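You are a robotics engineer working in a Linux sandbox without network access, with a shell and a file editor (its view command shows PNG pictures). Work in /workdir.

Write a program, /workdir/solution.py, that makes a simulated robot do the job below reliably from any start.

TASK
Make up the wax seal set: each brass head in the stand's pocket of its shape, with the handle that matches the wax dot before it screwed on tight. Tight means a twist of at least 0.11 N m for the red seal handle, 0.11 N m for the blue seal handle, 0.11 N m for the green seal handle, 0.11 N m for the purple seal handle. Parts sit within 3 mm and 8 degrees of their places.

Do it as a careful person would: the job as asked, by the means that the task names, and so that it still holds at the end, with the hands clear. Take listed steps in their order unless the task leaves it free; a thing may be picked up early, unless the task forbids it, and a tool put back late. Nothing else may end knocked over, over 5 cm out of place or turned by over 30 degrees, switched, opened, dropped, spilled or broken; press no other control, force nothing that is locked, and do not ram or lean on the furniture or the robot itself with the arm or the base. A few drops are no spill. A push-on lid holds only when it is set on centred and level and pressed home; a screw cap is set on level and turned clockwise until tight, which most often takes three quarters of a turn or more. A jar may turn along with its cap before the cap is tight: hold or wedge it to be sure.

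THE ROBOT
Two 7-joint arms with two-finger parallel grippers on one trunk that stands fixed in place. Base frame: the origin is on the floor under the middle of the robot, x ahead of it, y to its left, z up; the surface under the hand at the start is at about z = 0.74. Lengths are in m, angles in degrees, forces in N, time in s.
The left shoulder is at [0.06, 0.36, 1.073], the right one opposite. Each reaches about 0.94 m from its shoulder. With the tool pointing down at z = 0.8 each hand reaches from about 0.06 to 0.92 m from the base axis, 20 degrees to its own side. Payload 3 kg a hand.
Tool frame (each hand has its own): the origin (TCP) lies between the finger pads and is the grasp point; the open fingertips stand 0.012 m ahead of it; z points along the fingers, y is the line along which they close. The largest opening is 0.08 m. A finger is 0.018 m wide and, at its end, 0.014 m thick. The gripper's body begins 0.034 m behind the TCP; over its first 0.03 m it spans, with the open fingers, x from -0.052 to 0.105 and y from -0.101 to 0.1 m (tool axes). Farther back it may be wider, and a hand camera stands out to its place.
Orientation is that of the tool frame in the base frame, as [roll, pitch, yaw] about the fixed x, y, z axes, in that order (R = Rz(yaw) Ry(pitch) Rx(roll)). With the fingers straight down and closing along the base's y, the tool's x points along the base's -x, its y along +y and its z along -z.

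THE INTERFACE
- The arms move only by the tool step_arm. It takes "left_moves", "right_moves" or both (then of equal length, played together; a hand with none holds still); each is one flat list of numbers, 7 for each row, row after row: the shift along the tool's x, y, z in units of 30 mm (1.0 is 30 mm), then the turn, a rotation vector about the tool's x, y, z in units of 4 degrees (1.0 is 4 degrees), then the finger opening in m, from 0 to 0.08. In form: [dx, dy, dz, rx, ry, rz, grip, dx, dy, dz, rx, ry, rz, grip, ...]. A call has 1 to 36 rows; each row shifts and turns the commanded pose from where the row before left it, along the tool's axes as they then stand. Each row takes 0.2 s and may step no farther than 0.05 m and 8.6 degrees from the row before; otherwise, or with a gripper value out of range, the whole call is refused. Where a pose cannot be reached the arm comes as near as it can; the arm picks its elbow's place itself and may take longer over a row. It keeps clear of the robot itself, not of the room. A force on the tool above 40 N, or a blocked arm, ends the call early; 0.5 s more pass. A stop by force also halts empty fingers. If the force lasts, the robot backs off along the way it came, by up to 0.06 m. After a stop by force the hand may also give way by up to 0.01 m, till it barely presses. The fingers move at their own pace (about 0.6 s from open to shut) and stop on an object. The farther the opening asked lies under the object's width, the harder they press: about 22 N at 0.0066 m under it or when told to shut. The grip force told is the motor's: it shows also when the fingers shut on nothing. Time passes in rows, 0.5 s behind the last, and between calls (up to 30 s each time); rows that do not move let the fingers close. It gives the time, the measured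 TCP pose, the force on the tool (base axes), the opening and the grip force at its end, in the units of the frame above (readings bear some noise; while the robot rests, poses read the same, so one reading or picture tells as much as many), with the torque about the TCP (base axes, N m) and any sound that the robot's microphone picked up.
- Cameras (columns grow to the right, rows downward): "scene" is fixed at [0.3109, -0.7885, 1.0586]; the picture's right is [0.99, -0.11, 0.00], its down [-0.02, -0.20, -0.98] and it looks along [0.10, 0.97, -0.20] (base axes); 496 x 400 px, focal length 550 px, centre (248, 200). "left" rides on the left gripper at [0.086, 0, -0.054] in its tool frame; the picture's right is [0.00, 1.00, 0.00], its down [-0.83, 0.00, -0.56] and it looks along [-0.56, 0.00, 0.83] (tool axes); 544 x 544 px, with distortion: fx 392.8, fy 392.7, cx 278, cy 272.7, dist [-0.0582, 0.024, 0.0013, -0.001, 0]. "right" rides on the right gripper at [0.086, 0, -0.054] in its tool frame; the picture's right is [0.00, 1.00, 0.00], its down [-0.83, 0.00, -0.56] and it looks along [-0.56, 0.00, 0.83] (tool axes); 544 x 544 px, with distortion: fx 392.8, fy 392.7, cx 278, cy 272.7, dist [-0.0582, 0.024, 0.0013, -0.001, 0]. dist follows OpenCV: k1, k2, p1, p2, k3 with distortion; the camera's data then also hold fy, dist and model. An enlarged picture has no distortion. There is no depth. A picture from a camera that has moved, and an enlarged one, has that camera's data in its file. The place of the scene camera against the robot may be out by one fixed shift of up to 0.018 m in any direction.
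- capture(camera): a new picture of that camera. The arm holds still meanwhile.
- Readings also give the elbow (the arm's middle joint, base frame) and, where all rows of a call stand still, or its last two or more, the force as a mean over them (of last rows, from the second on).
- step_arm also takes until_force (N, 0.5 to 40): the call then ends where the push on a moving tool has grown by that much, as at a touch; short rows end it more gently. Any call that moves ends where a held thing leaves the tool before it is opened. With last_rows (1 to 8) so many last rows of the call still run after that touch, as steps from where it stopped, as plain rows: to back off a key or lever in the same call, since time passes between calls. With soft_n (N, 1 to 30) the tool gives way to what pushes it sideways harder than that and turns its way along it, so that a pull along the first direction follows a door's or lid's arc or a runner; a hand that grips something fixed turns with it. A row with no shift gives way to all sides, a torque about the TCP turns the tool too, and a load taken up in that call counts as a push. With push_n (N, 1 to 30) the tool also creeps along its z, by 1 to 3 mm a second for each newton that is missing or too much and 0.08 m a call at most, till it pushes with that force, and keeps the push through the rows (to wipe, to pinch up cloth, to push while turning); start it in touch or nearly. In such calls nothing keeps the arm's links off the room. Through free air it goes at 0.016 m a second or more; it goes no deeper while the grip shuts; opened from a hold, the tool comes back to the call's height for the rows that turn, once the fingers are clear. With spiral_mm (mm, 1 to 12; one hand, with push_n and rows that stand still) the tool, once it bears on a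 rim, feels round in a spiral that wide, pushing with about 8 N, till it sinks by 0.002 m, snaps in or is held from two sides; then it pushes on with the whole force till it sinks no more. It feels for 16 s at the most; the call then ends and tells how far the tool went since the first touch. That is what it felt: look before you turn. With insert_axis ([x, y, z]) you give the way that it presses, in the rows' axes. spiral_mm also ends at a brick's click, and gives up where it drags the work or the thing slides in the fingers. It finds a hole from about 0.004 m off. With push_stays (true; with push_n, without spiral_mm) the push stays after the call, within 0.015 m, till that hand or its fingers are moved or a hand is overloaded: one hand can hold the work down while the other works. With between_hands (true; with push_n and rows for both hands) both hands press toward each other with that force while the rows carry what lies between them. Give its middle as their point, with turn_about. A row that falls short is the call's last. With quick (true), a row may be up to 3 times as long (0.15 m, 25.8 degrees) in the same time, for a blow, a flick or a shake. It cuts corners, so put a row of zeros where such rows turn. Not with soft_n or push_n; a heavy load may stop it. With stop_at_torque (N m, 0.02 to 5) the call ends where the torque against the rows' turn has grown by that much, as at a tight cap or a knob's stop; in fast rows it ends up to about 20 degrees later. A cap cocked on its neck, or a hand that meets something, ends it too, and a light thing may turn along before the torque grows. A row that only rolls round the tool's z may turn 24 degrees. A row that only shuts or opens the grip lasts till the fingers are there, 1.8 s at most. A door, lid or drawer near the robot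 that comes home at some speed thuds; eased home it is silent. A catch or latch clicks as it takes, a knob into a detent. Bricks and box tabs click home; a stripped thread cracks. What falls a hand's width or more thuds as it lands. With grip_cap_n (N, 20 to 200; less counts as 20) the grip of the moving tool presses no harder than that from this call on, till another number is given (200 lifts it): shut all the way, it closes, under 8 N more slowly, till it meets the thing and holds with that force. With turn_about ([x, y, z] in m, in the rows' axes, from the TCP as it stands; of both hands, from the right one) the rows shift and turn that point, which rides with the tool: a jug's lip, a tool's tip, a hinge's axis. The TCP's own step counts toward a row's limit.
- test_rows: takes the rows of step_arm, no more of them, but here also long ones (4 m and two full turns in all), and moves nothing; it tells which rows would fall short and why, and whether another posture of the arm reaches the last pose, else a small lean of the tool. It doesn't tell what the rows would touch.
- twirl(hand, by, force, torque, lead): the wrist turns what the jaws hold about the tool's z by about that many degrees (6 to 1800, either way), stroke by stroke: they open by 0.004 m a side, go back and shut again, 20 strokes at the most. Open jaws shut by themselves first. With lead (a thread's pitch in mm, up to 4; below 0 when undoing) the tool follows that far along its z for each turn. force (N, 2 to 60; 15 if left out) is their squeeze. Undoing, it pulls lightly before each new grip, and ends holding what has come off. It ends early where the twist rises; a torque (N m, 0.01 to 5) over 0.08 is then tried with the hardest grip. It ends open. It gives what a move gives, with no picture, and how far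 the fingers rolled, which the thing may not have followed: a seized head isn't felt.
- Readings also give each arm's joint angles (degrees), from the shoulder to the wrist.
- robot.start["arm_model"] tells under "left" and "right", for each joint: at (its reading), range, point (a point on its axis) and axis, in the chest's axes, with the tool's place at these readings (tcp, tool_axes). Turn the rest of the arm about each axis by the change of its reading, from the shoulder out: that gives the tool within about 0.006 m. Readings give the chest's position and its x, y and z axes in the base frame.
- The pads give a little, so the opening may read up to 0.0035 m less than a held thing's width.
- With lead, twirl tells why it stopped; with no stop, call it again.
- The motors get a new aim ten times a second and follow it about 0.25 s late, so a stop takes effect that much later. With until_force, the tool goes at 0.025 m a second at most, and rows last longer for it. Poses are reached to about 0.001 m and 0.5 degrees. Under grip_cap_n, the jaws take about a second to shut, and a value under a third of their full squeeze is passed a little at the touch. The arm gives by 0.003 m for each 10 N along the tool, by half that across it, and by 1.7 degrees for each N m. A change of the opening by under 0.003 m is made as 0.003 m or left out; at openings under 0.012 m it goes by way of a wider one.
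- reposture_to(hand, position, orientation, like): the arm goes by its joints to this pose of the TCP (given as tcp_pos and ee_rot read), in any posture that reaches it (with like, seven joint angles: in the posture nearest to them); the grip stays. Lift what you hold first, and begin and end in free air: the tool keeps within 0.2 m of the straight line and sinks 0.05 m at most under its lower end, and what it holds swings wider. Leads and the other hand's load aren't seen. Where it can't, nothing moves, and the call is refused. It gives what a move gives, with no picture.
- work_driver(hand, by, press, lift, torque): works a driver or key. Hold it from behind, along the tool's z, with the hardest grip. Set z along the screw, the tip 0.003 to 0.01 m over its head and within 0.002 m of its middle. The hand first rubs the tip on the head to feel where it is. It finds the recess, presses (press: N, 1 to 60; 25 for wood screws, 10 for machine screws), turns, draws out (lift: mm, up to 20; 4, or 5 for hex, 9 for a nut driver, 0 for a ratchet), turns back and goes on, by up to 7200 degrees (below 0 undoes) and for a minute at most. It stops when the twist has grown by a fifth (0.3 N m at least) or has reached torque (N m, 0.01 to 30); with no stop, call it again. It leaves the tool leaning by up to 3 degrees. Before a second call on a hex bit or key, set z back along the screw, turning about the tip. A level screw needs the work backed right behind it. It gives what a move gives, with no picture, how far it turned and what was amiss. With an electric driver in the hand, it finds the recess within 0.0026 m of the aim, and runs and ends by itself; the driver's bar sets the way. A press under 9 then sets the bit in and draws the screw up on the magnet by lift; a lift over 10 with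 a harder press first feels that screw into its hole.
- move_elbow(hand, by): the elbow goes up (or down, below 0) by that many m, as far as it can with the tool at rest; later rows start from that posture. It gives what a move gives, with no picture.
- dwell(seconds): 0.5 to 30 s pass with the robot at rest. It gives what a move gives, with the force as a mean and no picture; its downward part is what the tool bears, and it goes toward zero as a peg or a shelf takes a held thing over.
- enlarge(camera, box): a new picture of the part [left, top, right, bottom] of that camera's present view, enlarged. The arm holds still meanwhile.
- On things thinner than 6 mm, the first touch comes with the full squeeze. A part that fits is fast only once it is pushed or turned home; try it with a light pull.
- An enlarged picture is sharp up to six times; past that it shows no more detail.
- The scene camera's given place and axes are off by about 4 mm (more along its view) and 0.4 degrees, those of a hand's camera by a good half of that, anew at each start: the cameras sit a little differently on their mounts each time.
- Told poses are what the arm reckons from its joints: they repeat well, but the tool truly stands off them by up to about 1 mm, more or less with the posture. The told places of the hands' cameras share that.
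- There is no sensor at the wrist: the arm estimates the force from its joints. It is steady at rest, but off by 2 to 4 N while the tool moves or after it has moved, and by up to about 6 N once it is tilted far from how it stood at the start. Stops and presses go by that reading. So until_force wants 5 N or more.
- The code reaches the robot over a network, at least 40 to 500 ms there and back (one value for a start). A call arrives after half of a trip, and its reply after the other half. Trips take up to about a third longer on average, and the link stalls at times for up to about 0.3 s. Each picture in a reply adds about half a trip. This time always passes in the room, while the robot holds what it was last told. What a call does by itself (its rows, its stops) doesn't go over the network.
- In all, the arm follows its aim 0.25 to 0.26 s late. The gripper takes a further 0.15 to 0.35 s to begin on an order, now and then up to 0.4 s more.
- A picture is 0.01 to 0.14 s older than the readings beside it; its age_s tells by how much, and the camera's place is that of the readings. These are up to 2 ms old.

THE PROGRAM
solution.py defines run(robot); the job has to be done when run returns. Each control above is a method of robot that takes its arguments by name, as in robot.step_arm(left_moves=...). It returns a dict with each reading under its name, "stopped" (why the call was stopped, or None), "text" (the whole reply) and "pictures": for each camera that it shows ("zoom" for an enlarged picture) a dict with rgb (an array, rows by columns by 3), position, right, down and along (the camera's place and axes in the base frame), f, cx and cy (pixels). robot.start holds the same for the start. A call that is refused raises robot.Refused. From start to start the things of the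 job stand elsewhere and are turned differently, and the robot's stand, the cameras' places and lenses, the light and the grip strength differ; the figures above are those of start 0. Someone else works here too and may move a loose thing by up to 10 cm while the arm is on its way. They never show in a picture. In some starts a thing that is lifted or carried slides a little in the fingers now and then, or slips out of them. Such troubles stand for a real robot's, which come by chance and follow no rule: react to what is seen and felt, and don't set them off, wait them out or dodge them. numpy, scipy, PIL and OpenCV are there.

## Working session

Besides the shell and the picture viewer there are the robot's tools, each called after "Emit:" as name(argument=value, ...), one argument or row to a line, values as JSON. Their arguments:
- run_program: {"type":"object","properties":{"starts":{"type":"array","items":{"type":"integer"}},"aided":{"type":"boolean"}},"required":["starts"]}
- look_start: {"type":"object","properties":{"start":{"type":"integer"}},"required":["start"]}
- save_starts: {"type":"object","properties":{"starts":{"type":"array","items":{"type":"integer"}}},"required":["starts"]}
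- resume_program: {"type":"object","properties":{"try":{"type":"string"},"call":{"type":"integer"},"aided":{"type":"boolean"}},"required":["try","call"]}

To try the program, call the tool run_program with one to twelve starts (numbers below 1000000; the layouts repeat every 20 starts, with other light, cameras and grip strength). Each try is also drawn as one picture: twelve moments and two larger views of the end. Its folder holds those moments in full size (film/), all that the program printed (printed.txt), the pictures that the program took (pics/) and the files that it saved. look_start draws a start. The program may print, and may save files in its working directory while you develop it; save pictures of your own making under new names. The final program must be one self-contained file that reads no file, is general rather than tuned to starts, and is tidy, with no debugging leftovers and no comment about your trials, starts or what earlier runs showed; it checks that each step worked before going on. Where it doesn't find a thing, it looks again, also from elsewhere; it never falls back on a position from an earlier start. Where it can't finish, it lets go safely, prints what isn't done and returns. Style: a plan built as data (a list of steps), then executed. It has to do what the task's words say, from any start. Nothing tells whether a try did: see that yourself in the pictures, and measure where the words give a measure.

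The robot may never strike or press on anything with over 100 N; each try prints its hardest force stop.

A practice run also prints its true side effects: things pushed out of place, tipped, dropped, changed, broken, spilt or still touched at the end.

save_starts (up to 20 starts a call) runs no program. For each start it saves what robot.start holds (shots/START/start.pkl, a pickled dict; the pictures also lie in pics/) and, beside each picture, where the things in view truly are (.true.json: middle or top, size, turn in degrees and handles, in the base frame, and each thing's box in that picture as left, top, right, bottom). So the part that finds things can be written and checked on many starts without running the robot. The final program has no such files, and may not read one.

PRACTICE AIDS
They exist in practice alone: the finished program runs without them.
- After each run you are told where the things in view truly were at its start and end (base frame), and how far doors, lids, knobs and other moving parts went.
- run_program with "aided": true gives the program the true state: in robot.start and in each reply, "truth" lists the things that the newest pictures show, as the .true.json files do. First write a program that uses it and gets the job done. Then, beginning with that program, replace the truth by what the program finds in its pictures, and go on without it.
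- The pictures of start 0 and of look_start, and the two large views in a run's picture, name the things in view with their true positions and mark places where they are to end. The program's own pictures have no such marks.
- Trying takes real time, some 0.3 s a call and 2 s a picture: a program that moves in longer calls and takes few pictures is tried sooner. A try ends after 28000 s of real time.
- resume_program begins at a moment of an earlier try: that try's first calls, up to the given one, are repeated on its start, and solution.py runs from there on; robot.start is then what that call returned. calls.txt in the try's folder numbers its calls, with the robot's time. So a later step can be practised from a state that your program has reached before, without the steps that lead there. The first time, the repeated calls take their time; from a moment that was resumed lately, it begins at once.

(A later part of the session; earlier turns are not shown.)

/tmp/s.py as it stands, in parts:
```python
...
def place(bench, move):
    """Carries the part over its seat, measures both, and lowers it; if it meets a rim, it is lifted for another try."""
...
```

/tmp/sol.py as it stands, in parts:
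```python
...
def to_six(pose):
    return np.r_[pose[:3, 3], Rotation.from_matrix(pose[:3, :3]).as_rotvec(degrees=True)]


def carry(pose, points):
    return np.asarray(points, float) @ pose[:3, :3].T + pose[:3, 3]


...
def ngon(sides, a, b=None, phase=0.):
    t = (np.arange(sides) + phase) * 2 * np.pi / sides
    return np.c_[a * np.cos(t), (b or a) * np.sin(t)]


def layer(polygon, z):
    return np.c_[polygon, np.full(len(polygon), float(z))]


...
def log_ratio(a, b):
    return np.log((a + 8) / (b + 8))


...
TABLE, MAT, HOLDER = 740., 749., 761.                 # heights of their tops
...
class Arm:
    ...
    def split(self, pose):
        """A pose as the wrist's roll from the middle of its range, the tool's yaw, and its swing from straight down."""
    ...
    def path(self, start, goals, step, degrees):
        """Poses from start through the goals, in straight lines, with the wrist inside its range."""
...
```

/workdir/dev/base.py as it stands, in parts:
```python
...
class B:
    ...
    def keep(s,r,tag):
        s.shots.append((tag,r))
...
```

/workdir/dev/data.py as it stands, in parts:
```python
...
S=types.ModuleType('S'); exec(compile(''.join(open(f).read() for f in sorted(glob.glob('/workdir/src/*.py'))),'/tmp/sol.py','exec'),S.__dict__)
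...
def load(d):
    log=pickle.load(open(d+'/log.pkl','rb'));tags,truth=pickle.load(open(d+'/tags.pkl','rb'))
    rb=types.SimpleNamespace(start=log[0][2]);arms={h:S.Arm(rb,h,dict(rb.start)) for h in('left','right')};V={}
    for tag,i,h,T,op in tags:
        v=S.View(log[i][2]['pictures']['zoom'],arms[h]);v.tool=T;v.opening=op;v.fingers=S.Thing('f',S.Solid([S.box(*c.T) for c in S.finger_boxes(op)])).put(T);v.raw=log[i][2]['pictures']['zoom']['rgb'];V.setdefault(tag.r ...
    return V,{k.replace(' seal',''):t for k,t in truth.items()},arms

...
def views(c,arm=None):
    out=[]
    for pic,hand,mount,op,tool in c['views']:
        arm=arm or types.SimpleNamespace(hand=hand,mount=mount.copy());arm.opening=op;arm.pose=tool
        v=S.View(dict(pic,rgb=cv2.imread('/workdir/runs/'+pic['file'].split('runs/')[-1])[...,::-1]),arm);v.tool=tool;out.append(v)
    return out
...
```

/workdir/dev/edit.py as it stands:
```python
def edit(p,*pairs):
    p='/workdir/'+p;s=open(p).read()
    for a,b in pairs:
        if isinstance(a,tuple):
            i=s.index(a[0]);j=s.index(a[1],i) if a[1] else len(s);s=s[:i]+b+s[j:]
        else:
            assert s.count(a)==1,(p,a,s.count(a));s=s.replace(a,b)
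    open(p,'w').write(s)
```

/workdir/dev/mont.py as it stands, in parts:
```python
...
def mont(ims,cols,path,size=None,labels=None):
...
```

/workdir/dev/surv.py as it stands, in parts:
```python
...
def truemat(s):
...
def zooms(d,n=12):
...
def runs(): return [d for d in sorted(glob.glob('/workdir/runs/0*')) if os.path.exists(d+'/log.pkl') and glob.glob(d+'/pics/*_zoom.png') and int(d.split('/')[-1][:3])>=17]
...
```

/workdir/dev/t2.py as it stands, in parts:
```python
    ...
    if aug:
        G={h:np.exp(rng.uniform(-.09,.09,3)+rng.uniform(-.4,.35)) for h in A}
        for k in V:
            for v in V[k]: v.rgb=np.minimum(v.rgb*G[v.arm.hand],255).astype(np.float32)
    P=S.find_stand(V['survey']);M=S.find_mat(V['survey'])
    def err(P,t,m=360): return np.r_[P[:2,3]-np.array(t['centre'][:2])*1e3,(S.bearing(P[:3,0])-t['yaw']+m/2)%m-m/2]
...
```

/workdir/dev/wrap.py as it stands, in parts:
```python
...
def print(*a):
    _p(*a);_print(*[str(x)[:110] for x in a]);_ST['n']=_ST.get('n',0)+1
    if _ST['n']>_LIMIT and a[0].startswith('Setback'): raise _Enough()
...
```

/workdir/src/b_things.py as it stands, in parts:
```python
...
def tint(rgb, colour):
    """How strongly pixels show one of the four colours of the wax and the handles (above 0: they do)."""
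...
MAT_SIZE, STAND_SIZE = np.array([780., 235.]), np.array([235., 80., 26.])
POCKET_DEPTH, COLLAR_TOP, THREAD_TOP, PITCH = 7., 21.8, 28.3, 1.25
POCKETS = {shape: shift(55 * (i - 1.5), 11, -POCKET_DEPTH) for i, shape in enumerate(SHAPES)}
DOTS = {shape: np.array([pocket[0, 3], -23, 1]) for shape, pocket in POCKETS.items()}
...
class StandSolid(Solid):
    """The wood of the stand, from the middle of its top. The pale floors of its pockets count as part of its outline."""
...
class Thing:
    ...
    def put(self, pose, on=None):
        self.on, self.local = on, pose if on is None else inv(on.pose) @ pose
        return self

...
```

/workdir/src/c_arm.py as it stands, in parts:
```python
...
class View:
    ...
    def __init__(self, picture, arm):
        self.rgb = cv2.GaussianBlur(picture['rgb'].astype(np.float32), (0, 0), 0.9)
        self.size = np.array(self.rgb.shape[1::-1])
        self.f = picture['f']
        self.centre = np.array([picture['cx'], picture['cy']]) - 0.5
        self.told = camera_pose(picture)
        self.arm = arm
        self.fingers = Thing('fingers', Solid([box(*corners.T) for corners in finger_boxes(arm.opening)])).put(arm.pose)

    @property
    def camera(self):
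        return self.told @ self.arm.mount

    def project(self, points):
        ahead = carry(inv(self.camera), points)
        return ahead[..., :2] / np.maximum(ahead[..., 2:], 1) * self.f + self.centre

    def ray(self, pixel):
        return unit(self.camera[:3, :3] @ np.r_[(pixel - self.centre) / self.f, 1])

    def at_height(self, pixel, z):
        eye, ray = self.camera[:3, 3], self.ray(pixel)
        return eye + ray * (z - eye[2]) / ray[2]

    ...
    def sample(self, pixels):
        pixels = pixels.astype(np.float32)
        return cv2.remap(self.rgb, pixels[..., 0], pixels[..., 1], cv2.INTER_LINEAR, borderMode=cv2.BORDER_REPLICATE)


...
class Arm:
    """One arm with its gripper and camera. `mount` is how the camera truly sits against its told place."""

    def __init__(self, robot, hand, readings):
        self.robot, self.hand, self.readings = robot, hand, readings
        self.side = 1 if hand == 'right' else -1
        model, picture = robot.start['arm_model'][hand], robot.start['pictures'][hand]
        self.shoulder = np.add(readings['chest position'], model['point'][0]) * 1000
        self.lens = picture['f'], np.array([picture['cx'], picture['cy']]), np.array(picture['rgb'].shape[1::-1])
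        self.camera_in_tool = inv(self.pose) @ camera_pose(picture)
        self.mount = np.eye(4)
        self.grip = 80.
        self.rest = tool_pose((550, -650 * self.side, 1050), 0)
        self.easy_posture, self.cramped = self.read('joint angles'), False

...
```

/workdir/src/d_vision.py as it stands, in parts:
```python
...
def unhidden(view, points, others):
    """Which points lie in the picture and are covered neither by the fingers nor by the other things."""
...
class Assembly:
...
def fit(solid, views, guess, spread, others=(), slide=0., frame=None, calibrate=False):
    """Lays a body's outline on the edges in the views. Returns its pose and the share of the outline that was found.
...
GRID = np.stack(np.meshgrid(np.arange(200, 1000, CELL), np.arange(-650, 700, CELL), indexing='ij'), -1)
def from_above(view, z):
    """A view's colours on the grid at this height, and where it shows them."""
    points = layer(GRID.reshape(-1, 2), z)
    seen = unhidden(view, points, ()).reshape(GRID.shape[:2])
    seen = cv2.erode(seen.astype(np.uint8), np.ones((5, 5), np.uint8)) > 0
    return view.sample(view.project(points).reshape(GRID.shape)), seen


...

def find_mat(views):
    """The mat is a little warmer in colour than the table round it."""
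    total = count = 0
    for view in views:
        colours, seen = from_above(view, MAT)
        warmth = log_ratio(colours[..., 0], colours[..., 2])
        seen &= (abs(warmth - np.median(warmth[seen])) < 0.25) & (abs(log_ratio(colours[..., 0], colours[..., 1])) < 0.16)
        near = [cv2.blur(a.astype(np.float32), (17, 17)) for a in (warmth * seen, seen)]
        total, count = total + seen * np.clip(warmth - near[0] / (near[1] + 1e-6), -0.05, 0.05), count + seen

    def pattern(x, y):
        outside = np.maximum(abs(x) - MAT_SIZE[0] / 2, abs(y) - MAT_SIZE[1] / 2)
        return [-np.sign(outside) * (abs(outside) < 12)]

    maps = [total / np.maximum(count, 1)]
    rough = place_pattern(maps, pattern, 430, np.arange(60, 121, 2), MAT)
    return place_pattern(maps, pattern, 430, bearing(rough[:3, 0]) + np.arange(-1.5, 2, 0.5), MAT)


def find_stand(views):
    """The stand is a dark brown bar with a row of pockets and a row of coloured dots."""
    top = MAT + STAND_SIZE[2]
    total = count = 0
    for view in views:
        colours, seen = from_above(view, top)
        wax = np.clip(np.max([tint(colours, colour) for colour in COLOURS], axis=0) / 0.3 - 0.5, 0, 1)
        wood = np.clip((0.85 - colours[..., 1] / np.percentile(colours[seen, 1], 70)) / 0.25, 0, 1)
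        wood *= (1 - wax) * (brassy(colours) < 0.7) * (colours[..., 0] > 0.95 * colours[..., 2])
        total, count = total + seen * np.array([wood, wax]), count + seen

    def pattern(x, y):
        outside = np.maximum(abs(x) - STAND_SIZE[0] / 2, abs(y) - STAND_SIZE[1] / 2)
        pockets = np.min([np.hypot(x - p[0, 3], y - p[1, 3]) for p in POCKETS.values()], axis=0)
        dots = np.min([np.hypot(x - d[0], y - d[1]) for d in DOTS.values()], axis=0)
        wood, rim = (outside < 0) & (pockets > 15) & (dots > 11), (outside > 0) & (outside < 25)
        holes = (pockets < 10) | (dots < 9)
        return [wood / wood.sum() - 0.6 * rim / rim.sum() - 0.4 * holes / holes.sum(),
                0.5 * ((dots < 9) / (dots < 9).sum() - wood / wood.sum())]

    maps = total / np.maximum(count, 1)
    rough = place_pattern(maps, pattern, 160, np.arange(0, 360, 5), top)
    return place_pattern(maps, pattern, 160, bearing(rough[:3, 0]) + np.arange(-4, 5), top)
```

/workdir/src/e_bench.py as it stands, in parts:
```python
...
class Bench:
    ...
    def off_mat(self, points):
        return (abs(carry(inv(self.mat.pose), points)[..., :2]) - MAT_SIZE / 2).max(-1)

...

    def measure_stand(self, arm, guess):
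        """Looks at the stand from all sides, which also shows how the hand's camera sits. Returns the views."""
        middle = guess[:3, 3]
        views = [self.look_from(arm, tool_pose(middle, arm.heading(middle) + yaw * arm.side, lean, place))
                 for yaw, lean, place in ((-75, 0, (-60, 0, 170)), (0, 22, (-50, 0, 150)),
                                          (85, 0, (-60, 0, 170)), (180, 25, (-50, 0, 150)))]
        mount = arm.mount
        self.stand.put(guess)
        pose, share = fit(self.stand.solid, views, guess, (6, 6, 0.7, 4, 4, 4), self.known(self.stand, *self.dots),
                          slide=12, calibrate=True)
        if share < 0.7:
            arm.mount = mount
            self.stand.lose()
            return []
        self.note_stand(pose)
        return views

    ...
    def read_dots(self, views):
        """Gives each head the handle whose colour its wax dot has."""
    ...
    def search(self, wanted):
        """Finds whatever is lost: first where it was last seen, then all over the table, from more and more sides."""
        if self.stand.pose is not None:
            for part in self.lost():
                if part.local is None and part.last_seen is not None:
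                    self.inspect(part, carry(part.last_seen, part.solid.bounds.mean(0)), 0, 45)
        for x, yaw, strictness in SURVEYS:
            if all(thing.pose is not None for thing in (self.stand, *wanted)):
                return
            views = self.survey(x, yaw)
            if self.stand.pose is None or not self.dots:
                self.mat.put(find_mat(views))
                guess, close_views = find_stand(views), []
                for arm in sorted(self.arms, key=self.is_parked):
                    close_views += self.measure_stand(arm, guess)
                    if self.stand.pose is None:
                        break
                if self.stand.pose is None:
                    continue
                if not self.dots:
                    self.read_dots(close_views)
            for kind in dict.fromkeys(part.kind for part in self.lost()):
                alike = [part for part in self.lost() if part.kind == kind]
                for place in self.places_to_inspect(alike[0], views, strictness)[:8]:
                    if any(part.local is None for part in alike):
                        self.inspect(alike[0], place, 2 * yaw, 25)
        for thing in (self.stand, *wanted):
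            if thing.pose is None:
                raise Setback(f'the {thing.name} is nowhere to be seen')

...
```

View /workdir/v/cams.png

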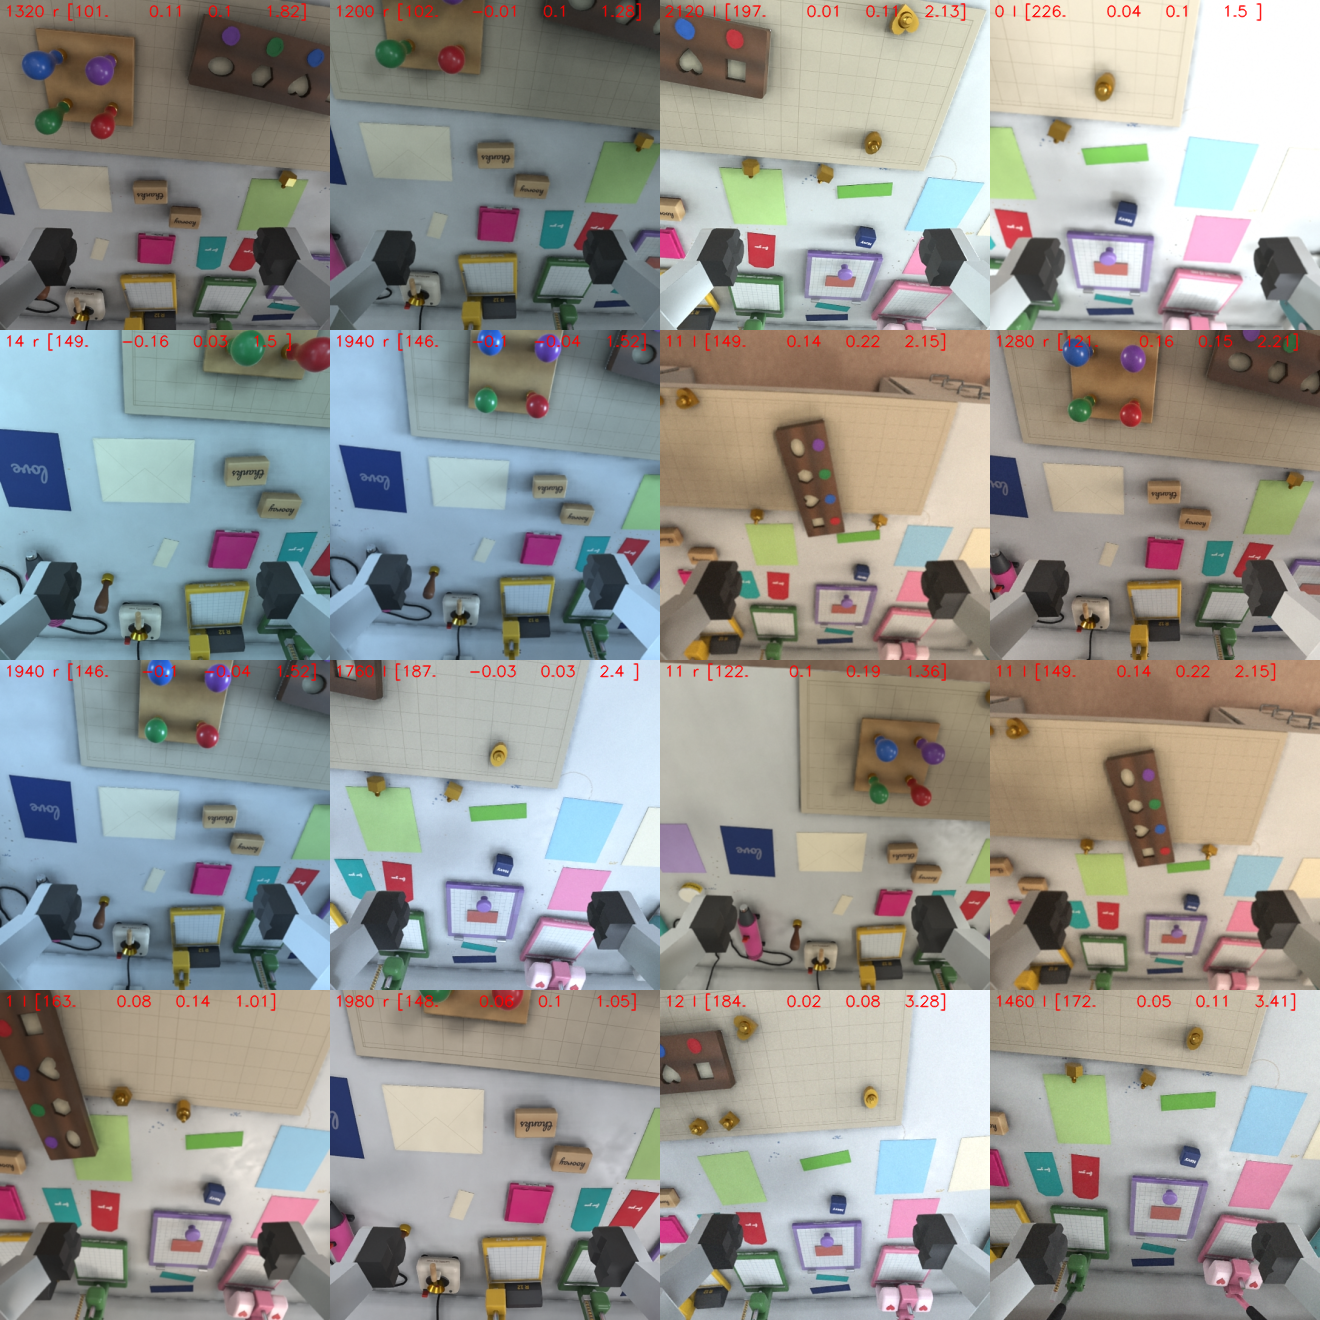

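```bash
cd /workdir && python3 - <<'E'
import sys;sys.path.insert(0,'dev')
from edit import edit
edit('src/d_vision.py',(("def find_mat(views):","    def pattern(x, y):"),'''def find_mat(views):
    """The mat is a little more yellow than both the table and the floor. Strong colours are left out of account."""
    total = count = 0
    for view in views:
        colours, seen = from_above(view, MAT)
        hues = log_ratio(colours[..., :2], colours[..., 1:])
        seen &= (abs(hues - np.median(hues[seen], axis=0)) < 0.22).all(-1)
        yellow = hues @ (-0.6, 1)
        near = [cv2.blur(a.astype(np.float32), (17, 17)) for a in (yellow * seen, seen)]
        total, count = total + seen * np.clip(yellow - near[0] / (near[1] + 1e-6), -0.03, 0.03), count + seen

'''))
E
cd dev && cat > tmat.py <<'E'
from surv import *
rng=np.random.default_rng(int(sys.argv[1]));aug=int(sys.argv[1])>0
pp=S.place_pattern;keep={}
def place_pattern(maps,pattern,radius,yaws,z):
    keep['m']=maps,pattern;return pp(maps,pattern,radius,yaws,z)
S.place_pattern=place_pattern
seen=set();ims=[]
for d in runs():
    s=int(d.split('start')[1])
    if s in seen: continue
    seen.add(s);V=zooms(d,4)
    if aug:
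        G={h:np.exp(rng.uniform(-1,1,3)*[.17,0,.13]+rng.uniform(-.4,.35)) for h in('left','right')}
        for v in V:
            a='raw' if hasattr(v,'raw') else 'rgb';setattr(v,a,np.minimum(getattr(v,a)*G[v.arm.hand]+rng.normal(0,1,(544,544,3)),255).astype(np.float32))
    P=S.find_mat(V);e=S.to_six(S.inv(truemat(s))@P)
    (m,),pat=keep['m'];half=int(430/3);ar=np.stack(np.meshgrid(*[np.arange(-half,half+1)*3.]*2,indexing='ij'),-1)
    w=pat(*np.moveaxis(ar@P[:2,:2],-1,0))[0];sc=cv2.filter2D(m.astype(np.float32),-1,w.astype(np.float32),borderType=cv2.BORDER_CONSTANT)/abs(w).sum()
    own=S.carry(S.inv(P),S.layer(S.GRID.reshape(-1,2),749)).reshape(*S.GRID.shape[:2],3)
    print(s,e[[0,1,5]].round(1),'%.0f %.0f %.0f'%(sc.max()*1e4,sc[abs(own[...,1])>20].max()*1e4,sc[abs(own[...,0])>25].max()*1e4),end=' | ')
    if s in(0,14,18,51,44,19): ims.append((128+m*4000).clip(0,255))
mont(ims,3,'/workdir/v/a.png',450)
E
OMP_NUM_THREADS=1 python3 tmat.py 0 & (sleep 1; OMP_NUM_THREADS=1 python3 /workdir/dev/tmat.py 1 > /tmp/o1.txt); wait; echo; cat /tmp/o1.txt
```

```text
0 [-0.3  3.  -0.1] 213 46 171 | 12 [-1.   0.1 -0.1] 198 42 153 | 24 [-0.   1.   0.2] 189 45 138 | 30 [-1.  2. -0.] 225 53 168 | 31 [1.  1.  0.2] 191 50 139 | 33 [0.  2.  0.3] 189 41 137 | 22 [1.2 1.9 0.4] 188 49 139 | 25 [ 2.1 -1.9 -0.1] 172 46 125 | 26 [2.7 3.2 0.4] 221 51 162 | 29 [0.8 2.1 0.1] 209 47 153 | 35 [-0.2 -2.  -0.1] 190 39 144 | 37 [0.9 2.1 0.1] 207 44 155 | 38 [-2.2  2.9  0.7] 192 45 143 | 1 [3.  0.3 0.1] 200 42 148 | 14 [ 0.5 -3.7 -0. ] 230 54 172 | 15 [-0.2 -2.  -0.1] 203 47 153 | 16 [ 1.1  2.  -0.7] 212 45 153 | 18 [0.8 3.1 0.7] 170 38 127 | 19 [ 0.9 -1.1  0.1] 206 46 151 | 21 [-0.   0.   0.1] 188 43 133 | 3 [ 1.1 -2.9 -0.3] 197 43 153 | 4 [ 0.  -2.   0.2] 218 48 160 | 6 [-0.3  3.   0.4] 220 50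 166 | 7 [ 1.1 -1.9 -0. ] 217 50 161 | 8 [3.  0.3 0.9] 185 47 142 | 9 [ 0.8  2.1 -0.4] 199 48 142 | 40 [3.  0.3 0.4] 231 49 172 | 41 [-0.3  3.   0.1] 208 46 148 | 42 [ 0.9 -1.1  0.4] 193 49 140 | 43 [ 1.1 -2.9  0.2] 185 43 147 | 44 [ 0.  -2.  -0.3] 213 46 157 | 45 [-0.9 -2.1  0.9] 174 45 124 | 46 [ 0.   0.  -0.1] 219 50 163 | 47 [-2.   1.1  0. ] 203 52 160 | 48 [-3.3  2.7 -0.1] 209 52 161 | 49 [-1.9 -1.2  0.1] 198 40 149 | 50 [ 2.1 -4.  -0. ] 210 50 166 | 51 [-2.   0.9  0.2] 187 51 128 | 
0 [2.7 3.3 0.4] 145 65 122 | 12 [-1.   0.1 -0.1] 184 41 141 | 24 [-0.   1.   0.2] 172 40 134 | 30 [-1.  2. -0.] 212 48 158 | 31 [1.  1.  0.2] 182 47 132 | 33 [ 3.   1.9 -0.7] 135 45 114 | 22 [1.2 1.9 0.4] 168 45 123 | 25 [ 2.1 -1.9 -0.1] 144 41 118 | 26 [2.7 3.2 0.4] 217 56 155 | 29 [3.8 2.3 0.1] 206 45 147 | 35 [-0.2 -2.  -0.1] 174 36 131 | 37 [-2.1  1.9  0.1] 185 38 146 | 38 [-2.2  2.9  0.7] 177 44 130 | 1 [3.  0.3 0.1] 196 43 143 | 14 [ 0.5 -3.7 -0. ] 217 49 161 | 15 [ 0.1  1.  -0.1] 163 33 137 | 16 [ 1.1  2.  -0.7] 196 43 141 | 18 [0.8 3.1 0.7] 159 37 119 | 19 [ 0.9 -1.1  0.6] 194 44 145 | 21 [-0.   0.   0.1] 173 42 119 | 3 [ 1.1 -2.9 -0.3] 189 41 146 | 4 [ 0.  -2.   0.2] 197 44 144 | 6 [-0.3  3.   0.4] 192 44 144 | 7 [ 1.1 -1.9 -0. ] 203 48 151 | 8 [-0.6  6.  -0.1] 134 33 118 | 9 [ 0.8  2.1 -0.4] 183 45 131 | 40 [3.  0.3 0.4] 215 46 162 | 41 [-0.3  3.   0.1] 181 41 141 | 42 [ 0.9 -1.1  0.4] 182 49 131 | 43 [-5.  -0.2  0.2] 136 37 131 | 44 [ 0.  -2.  -0.3] 195 43 141 | 45 [ 2.1 -1.9  0.9] 152 38 111 | 46 [ 3.   0.3 -0.1] 204 46 151 | 47 [-2.   1.1  0. ] 185 48 145 | 48 [-3.3  2.7 -0.1] 197 49 150 | 49 [-1.9 -1.2  0.1] 179 38 135 | 50 [-1. -1. -0.] 155 49 131 | 51 [-2.   0.9  0.2] 176 52 119 | 
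```

View /workdir/v/a.png

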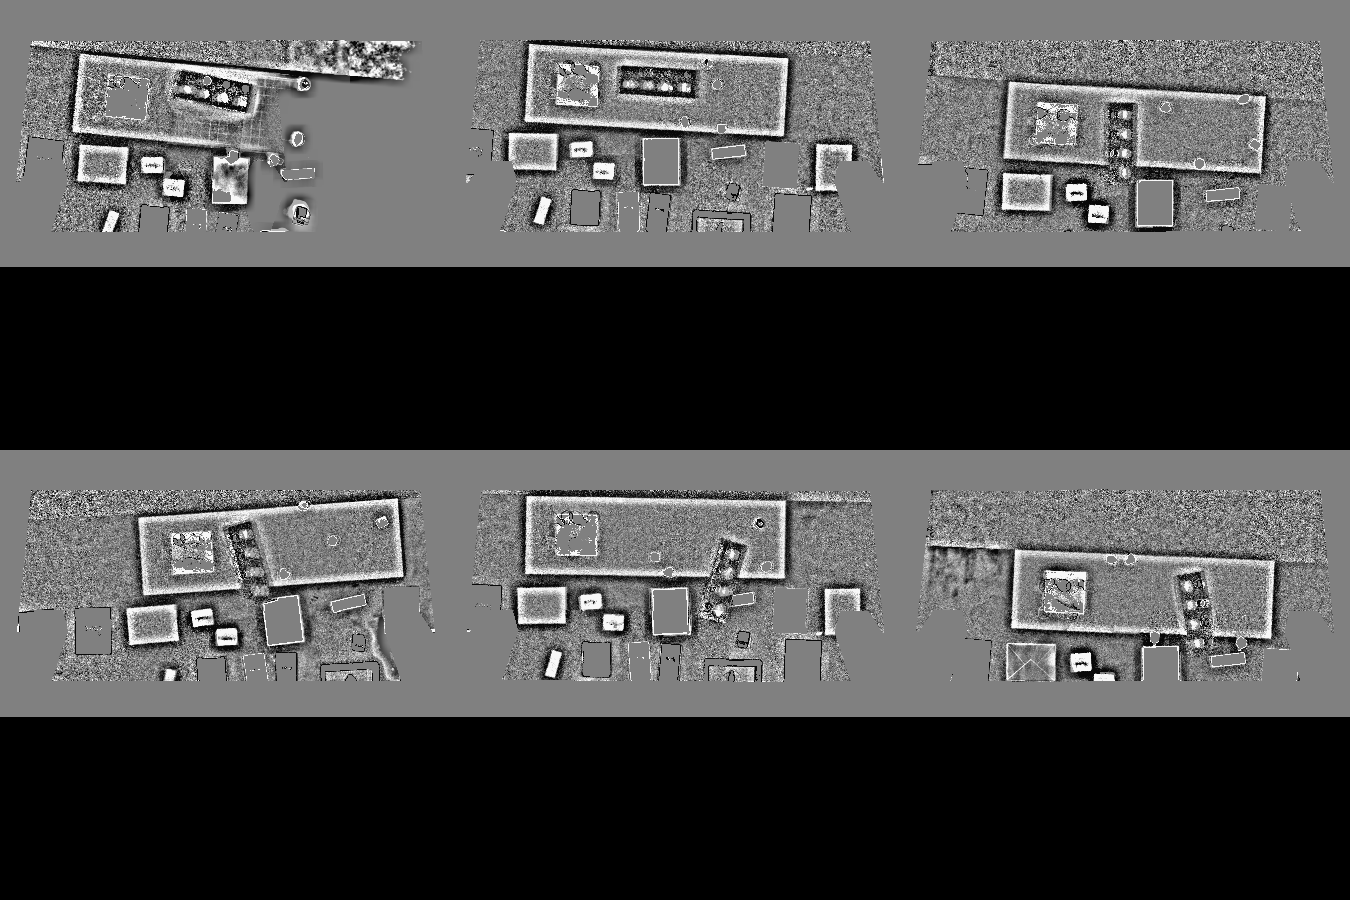

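```bash
cd /workdir && python3 - <<'E'
import sys;sys.path.insert(0,'dev')
from edit import edit
edit('src/c_arm.py',
("""        self.rgb = cv2.GaussianBlur(picture['rgb'].astype(np.float32), (0, 0), 0.9)
        self.size = np.array(self.rgb.shape[1::-1])
""","""        self.raw = cv2.GaussianBlur(picture['rgb'].astype(np.float32), (0, 0), 0.9)
        self.size = np.array(self.raw.shape[1::-1])
"""),
("""    @property
    def camera(self):
""","""    @property
    def rgb(self):
        return self.raw * self.arm.gains

    @property
    def camera(self):
"""),
("""        pixels = pixels.astype(np.float32)
        return cv2.remap(self.rgb, pixels[..., 0], pixels[..., 1], cv2.INTER_LINEAR, borderMode=cv2.BORDER_REPLICATE)
""","""        columns, rows = np.moveaxis(pixels.astype(np.float32), -1, 0)
        return cv2.remap(self.raw, columns, rows, cv2.INTER_LINEAR, borderMode=cv2.BORDER_REPLICATE) * self.arm.gains
"""),
('''    """One arm with its gripper and camera. `mount` is how the camera truly sits against its told place."""
''','''    """One arm with its gripper and camera. `mount` is how the camera truly sits against its told place, and
    `gains` take the cast out of its colours."""
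'''),
("        self.mount = np.eye(4)\n","        self.mount, self.gains = np.eye(4), np.ones(3, np.float32)\n"))
edit('src/b_things.py',
("POCKET_DEPTH, COLLAR_TOP,","MAT_COLOUR = np.array([1.05, 1., 0.89], np.float32)\nPOCKET_DEPTH, COLLAR_TOP,"))
edit('src/d_vision.py',
("def find_stand(views):",'''def balance_colours(arm, views, mat):
    """Sets a camera's gains so that the mat, at this pose, has its own colour in that camera's views."""
    on_mat = (abs(carry(inv(mat), layer(GRID.reshape(-1, 2), MAT))[:, :2]) < MAT_SIZE / 2).all(1).reshape(GRID.shape[:2])
    maps = [from_above(view, MAT) for view in views if view.arm is arm]
    colours = np.vstack([colours[seen & on_mat] for colours, seen in maps]) / arm.gains
    colours = colours[(colours.max(1) < 248) & (colours.min(1) > 0.6 * colours.max(1))]
    if len(colours) > 1000:
        arm.gains = MAT_COLOUR * np.median(colours[:, [1]] / colours, axis=0)


def find_stand(views):'''))
edit('src/e_bench.py',
("""            if self.stand.pose is None or not self.dots:
                self.mat.put(find_mat(views))
                guess, close_views = find_stand(views), []
                for arm in sorted(self.arms, key=self.is_parked):
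                    close_views += self.measure_stand(arm, guess)
                    if self.stand.pose is None:
                        break
                if self.stand.pose is None:
                    continue
                if not self.dots:
                    self.read_dots(close_views)
""","""            if (self.stand.pose is None or not self.dots) and not self.locate_stand(views):
                continue
"""),
("    def measure_stand(self, arm, guess):",'''    def locate_stand(self, views):
        """Finds the mat and the stand in a survey, and looks closely at the stand. Returns whether it is there."""
        self.mat.put(find_mat(views))
        for arm in self.arms:
            balance_colours(arm, views, self.mat.pose)
        guess, close_views = find_stand(views), []
        if self.off_mat(guess[:3, 3]) > STAND_SIZE[1]:
            return False
        for arm in sorted(self.arms, key=self.is_parked):
            close_views += self.measure_stand(arm, guess)
            if self.stand.pose is None:
                return False
        if not self.dots:
            self.read_dots(close_views)
        return True

    def measure_stand(self, arm, guess):'''))
edit('dev/data.py',("v.raw=log[i][2]['pictures']['zoom']['rgb'];",""),("mount=mount.copy());","mount=mount.copy(),gains=np.ones(3,np.float32));"))
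edit('dev/t2.py',("v.rgb=np.minimum(v.rgb*G","v.raw=np.minimum(v.raw*G"),("rng.uniform(-.09,.09,3)","rng.uniform(-1,1,3)*[.17,0,.13]"),("    P=S.find_stand(V['survey']);M=S.find_mat(V['survey'])","    M=S.find_mat(V['survey']);[S.balance_colours(a,V['survey'],M) for a in A.values()];P=S.find_stand(V['survey'])"))
E
cd dev; cat > tsurv.py <<'E'
"""mat, balance, stand and patches on the first survey of every run, with random casts (seed>0)"""
from surv import *
rng=np.random.default_rng(int(sys.argv[1]));aug=int(sys.argv[1])>0
seen=set()
for d in runs():
    s=int(d.split('start')[1])
    if s in seen: continue
    seen.add(s);V=zooms(d,12);A={v.arm.hand:v.arm for v in V}
    if aug:
        G={h:np.exp(rng.uniform(-1,1,3)*[.17,0,.13]+rng.uniform(-.4,.3)) for h in A}
        for v in V: v.raw=np.minimum(v.raw*G[v.arm.hand]+rng.normal(0,1,(544,544,3)),255).astype(np.float32)
    M=S.find_mat(V[:4]);e=S.to_six(S.inv(truemat(s))@M)
    for a in A.values(): S.balance_colours(a,V[:4],M)
    P=S.find_stand(V[:4]);o=[]
    for a in A.values(): Q,sh=S.fit(S.StandSolid(),[v for v in V[4:] if v.arm is a],P,(6,6,.7,4,4,4),slide=12,calibrate=True);o.append('%.2f'%sh)
    tints=[]
    for dot in S.DOTS.values():
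        pts=S.carry(Q,dot+S.layer(S.ngon(12,4),0));c=np.vstack([v.sample(v.project(pts)[None])[0][S.unhidden(v,pts,())] for v in V[4:]]);tints.append([np.median(S.tint(c,k)) for k in S.COLOURS])
    t=np.array(tints)
    print(s,'m%.0f s%.0f'%(abs(e).max(),abs(S.to_six(S.inv(P)@Q)).max()),*o,'d%.2f/%.2f'%(np.diag(t).min(),(t-9*np.eye(4)).max()),'' if aug else np.r_[[a.gains[[0,2]] for a in A.values()]].ravel(),end=' | ')
E
OMP_NUM_THREADS=1 python3 tsurv.py 0 & (sleep 1; OMP_NUM_THREADS=1 python3 tsurv.py 1 > /tmp/o1.txt); wait; echo; cat /tmp/o1.txt; echo;  OMP_NUM_THREADS=1 python3 t2.py 0 & (sleep 1; OMP_NUM_THREADS=1 python3 t2.py 2 > /tmp/o1.txt); wait; echo; cat /tmp/o1.txt
```

```text
0 m3 s3 0.96 0.93 d0.52/-0.16 [0.99 1.02 1.   1.01] | 12 m1 s4 0.97 0.98 d0.48/-0.16 [1.07 0.96 1.03 0.96] | 24 m1 s4 0.92 0.98 d0.55/-0.17 [1.04 0.97 1.07 0.96] | 30 m2 s3 0.93 0.95 d0.47/-0.17 [0.97 1.01 0.98 1.03] | 31 m1 s3 0.95 0.92 d0.49/-0.15 [1.01 1.04 1.   1.  ] | 33 m2 s2 0.97 0.94 d0.54/-0.16 [1.   0.98 1.05 0.97] | 22 m2 s1 0.95 0.98 d0.54/-0.16 [1.04 0.96 1.07 0.95] | 25 m2 s3 0.99 0.98 d0.50/-0.15 [0.97 1.05 0.99 1.03] | 26 m3 s4 0.98 0.96 d0.46/-0.16 [1.03 1.   1.02 0.98] | 29 m2 s3 0.91 0.94 d0.50/-0.15 [1.04 1.   0.99 1.02] | 35 m2 s3 0.91 0.92 d0.52/-0.16 [1.08 0.96 1.   1.  ] | 37 m2 s1 0.97 0.96 d0.48/-0.14 [1.01 1.   0.99 1.01] | 38 m3 s4 0.99 0.98 d0.50/-0.16 [1.   1.01 1.   1.01] | 1 m3 s4 0.97 0.96 d0.57/-0.17 [1.01 1.   0.97 1.03] | 14 m4 s1 0.98 0.99 d0.52/-0.17 [1.25 0.92 0.96 1.06] | 15 m2 s3 0.93 0.97 d0.51/-0.15 [1.02 0.94 1.05 0.97] | 16 m2 s1 0.95 0.90 d0.54/-0.16 [1.09 0.94 1.02 1.01] | 18 m3 s3 0.97 0.96 d0.51/-0.15 [1.02 0.98 1.01 0.99] | 19 m1 s2 0.98 0.95 d0.55/-0.16 [1.05 0.94 1.04 0.94] | 21 m0 s2 0.97 0.92 d0.54/-0.16 [0.99 0.97 1.01 0.97] | 3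 m3 s2 0.94 0.94 d0.52/-0.16 [1.03 0.99 1.03 1.02] | 4 m2 s4 0.92 0.94 d0.57/-0.17 [0.98 1.06 0.98 1.04] | 6 m3 s3 0.94 0.93 d0.52/-0.16 [1.01 1.01 1.   1.01] | 7 m2 s2 0.93 0.96 d0.54/-0.17 [1.05 0.97 0.97 1.04] | 8 m3 s2 0.98 0.96 d0.49/-0.16 [0.98 1.02 1.   1.02] | 9 m2 s4 0.93 0.96 d0.55/-0.17 [1.03 0.98 1.04 0.97] | 40 m3 s2 0.97 0.95 d0.48/-0.16 [1.04 0.97 0.99 1.02] | 41 m3 s2 0.99 0.95 d0.54/-0.16 [1.   0.98 0.99 1.01] | 42 m1 s4 0.98 0.97 d0.49/-0.15 [1.   1.01 0.99 1.01] | 43 m3 s1 0.95 0.94 d0.48/-0.14 [1.02 0.98 1.03 0.98] | 44 m2 s4 0.92 0.98 d0.52/-0.17 [0.99 1.05 0.99 1.09] | 45 m2 s2 0.96 0.97 d0.48/-0.16 [0.98 1.01 1.   1.  ] | 46 m0 s1 0.98 0.96 d0.49/-0.15 [0.97 1.02 0.98 1.01] | 47 m2 s2 0.97 0.96 d0.49/-0.16 [1.01 1.   1.02 1.  ] | 48 m3 s4 0.96 0.95 d0.50/-0.17 [0.98 1.04 1.01 1.01] | 49 m2 s3 0.91 0.99 d0.49/-0.15 [1.01 1.04 0.99 1.05] | 50 m4 s3 0.97 0.98 d0.47/-0.16 [0.95 1.01 1.02 0.99] | 51 m2 s3 0.98 0.97 d0.49/-0.15 [1.02 0.98 1.02 1.  ] | 
0 m3 s3 0.96 0.92 d0.50/-0.15  | 12 m3 s1 0.97 0.98 d0.47/-0.17  | 24 m1 s4 0.93 0.98 d0.54/-0.16  | 30 m2 s3 0.93 0.96 d0.48/-0.17  | 31 m4 s3 0.94 0.92 d0.50/-0.15  | 33 m2 s2 0.97 0.93 d0.54/-0.16  | 22 m2 s2 0.95 0.97 d0.54/-0.16  | 25 m2 s3 0.98 0.98 d0.51/-0.15  | 26 m3 s4 0.97 0.96 d0.47/-0.16  | 29 m2 s3 0.90 0.93 d0.49/-0.15  | 35 m2 s3 0.91 0.92 d0.51/-0.16  | 37 m2 s1 0.96 0.96 d0.48/-0.14  | 38 m3 s4 0.99 0.97 d0.48/-0.16  | 1 m3 s4 0.97 0.95 d0.56/-0.17  | 14 m4 s1 0.98 0.99 d0.52/-0.17  | 15 m2 s3 0.93 0.97 d0.51/-0.15  | 16 m2 s1 0.94 0.89 d0.54/-0.16  | 18 m3 s3 0.97 0.95 d0.52/-0.16  | 19 m2 s2 0.97 0.95 d0.54/-0.16  | 21 m0 s2 0.97 0.93 d0.54/-0.16  | 3 m3 s2 0.94 0.94 d0.52/-0.16  | 4 m2 s4 0.91 0.93 d0.55/-0.17  | 6 m3 s3 0.94 0.94 d0.52/-0.16  | 7 m2 s2 0.92 0.97 d0.54/-0.17  | 8 m3 s2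 0.98 0.95 d0.48/-0.16  | 9 m2 s4 0.93 0.96 d0.56/-0.17  | 40 m3 s2 0.97 0.95 d0.48/-0.17  | 41 m3 s2 0.98 0.95 d0.54/-0.16  | 42 m1 s4 0.98 0.97 d0.48/-0.14  | 43 m3 s1 0.96 0.94 d0.47/-0.14  | 44 m2 s4 0.92 0.98 d0.51/-0.17  | 45 m2 s2 0.96 0.96 d0.47/-0.16  | 46 m0 s1 0.98 0.96 d0.48/-0.15  | 47 m2 s2 0.96 0.96 d0.49/-0.17  | 48 m3 s4 0.97 0.94 d0.51/-0.18  | 49 m2 s3 0.91 0.99 d0.48/-0.14  | 50 m4 s3 0.97 0.97 d0.46/-0.16  | 51 m1 s3 0.98 0.98 d0.48/-0.14  | 
t0 3,2 0.93 0.95 red 0.96 blu 0.91 gre 0.95 pur 0.95 squ 0.79 hea 0.96 hex 0.87 ova 0.95
t1 0,4 0.94 0.97 red 0.96 blu 0.97 gre 0.95 pur 0.96 squ 0.99 hea 0.96 hex 0.97 ova 0.95
22 2,2 0.96 0.95 red 0.97 blu 0.93 gre 0.93 pur 0.95 squ 0.98 hea 0.98 hex 0.98 ova 0.99
24 1,3 0.97 0.91 red 0.97 blu 0.93 gre 0.94 pur 0.95 squ 0.99 hea 0.98 hex 0.98 ova 0.96
25 2,4 0.98 0.96 red 0.96 blu 0.95 gre 0.96 pur 0.94 squ 0.99 hea 0.99 hex 0.88 ova 0.96
26 3,4 0.97 0.98 red 0.94 blu 0.93 gre 0.94 pur 0.93 squ 1.00 hea 0.95 hex 0.98 ova 0.99
29 2,3 0.95 0.90 red 0.95 blu 0.92 gre 0.95 pur 0.94 squ 0.93 hea 0.98 hex 0.99 ova 0.99
31 1,4 0.92 0.94 red 0.94 blu 0.88 gre 0.85 pur 0.79 squ 0.92 hea 0.96 hex 0.94 ova 0.95
33 2,2 0.94 0.97 red 0.94 blu 0.96 gre 0.95 pur 0.96 squ 0.90 hea 0.99 hex 0.99 ova 0.99
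35 2,3 0.93 0.92 red 0.96 blu 0.91 gre 0.94 pur 0.96 squ 0.97 hea 0.93 hex 0.98 ova 0.97
37 2,1 0.96 0.96 red 0.95 blu 0.94 gre 0.93 pur 0.93 squ 0.98 hea 0.97 hex 0.99 ova 0.94
38 3,3 0.98 0.98 red 0.93 blu 0.96 gre 0.95 pur 0.95 squ 1.00 hea 0.99 hex 0.99 ova 0.96

t0 3,2 0.93 0.94 red 0.95 blu 0.92 gre 0.95 pur 0.95 squ 0.79 hea 0.96 hex 0.87 ova 0.94
t1 0,4 0.94 0.97 red 0.96 blu 0.97 gre 0.95 pur 0.97 squ 0.99 hea 0.96 hex 0.96 ova 0.94
22 2,2 0.96 0.95 red 0.97 blu 0.92 gre 0.93 pur 0.95 squ 0.98 hea 0.98 hex 0.98 ova 0.99
24 1,3 0.97 0.91 red 0.97 blu 0.92 gre 0.95 pur 0.95 squ 0.98 hea 0.99 hex 0.98 ova 0.96
25 2,4 0.98 0.96 red 0.96 blu 0.94 gre 0.96 pur 0.94 squ 0.99 hea 0.99 hex 0.88 ova 0.96
26 3,4 0.97 0.98 red 0.95 blu 0.93 gre 0.94 pur 0.94 squ 1.00 hea 0.95 hex 0.98 ova 0.99
29 2,3 0.95 0.91 red 0.95 blu 0.94 gre 0.94 pur 0.93 squ 0.93 hea 0.98 hex 0.99 ova 0.99
31 1,4 0.91 0.93 red 0.94 blu 0.89 gre 0.84 pur 0.79 squ 0.92 hea 0.96 hex 0.94 ova 0.95
33 2,2 0.94 0.97 red 0.94 blu 0.96 gre 0.95 pur 0.96 squ 0.90 hea 0.99 hex 0.99 ova 0.99
35 2,3 0.93 0.92 red 0.97 blu 0.91 gre 0.94 pur 0.96 squ 0.97 hea 0.93 hex 0.98 ova 0.97
37 5,1 0.96 0.96 red 0.97 blu 0.94 gre 0.93 pur 0.93 squ 0.98 hea 0.97 hex 0.99 ova 0.95
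38 3,3 0.98 0.98 red 0.93 blu 0.96 gre 0.96 pur 0.95 squ 1.00 hea 0.99 hex 0.99 ova 0.96
```

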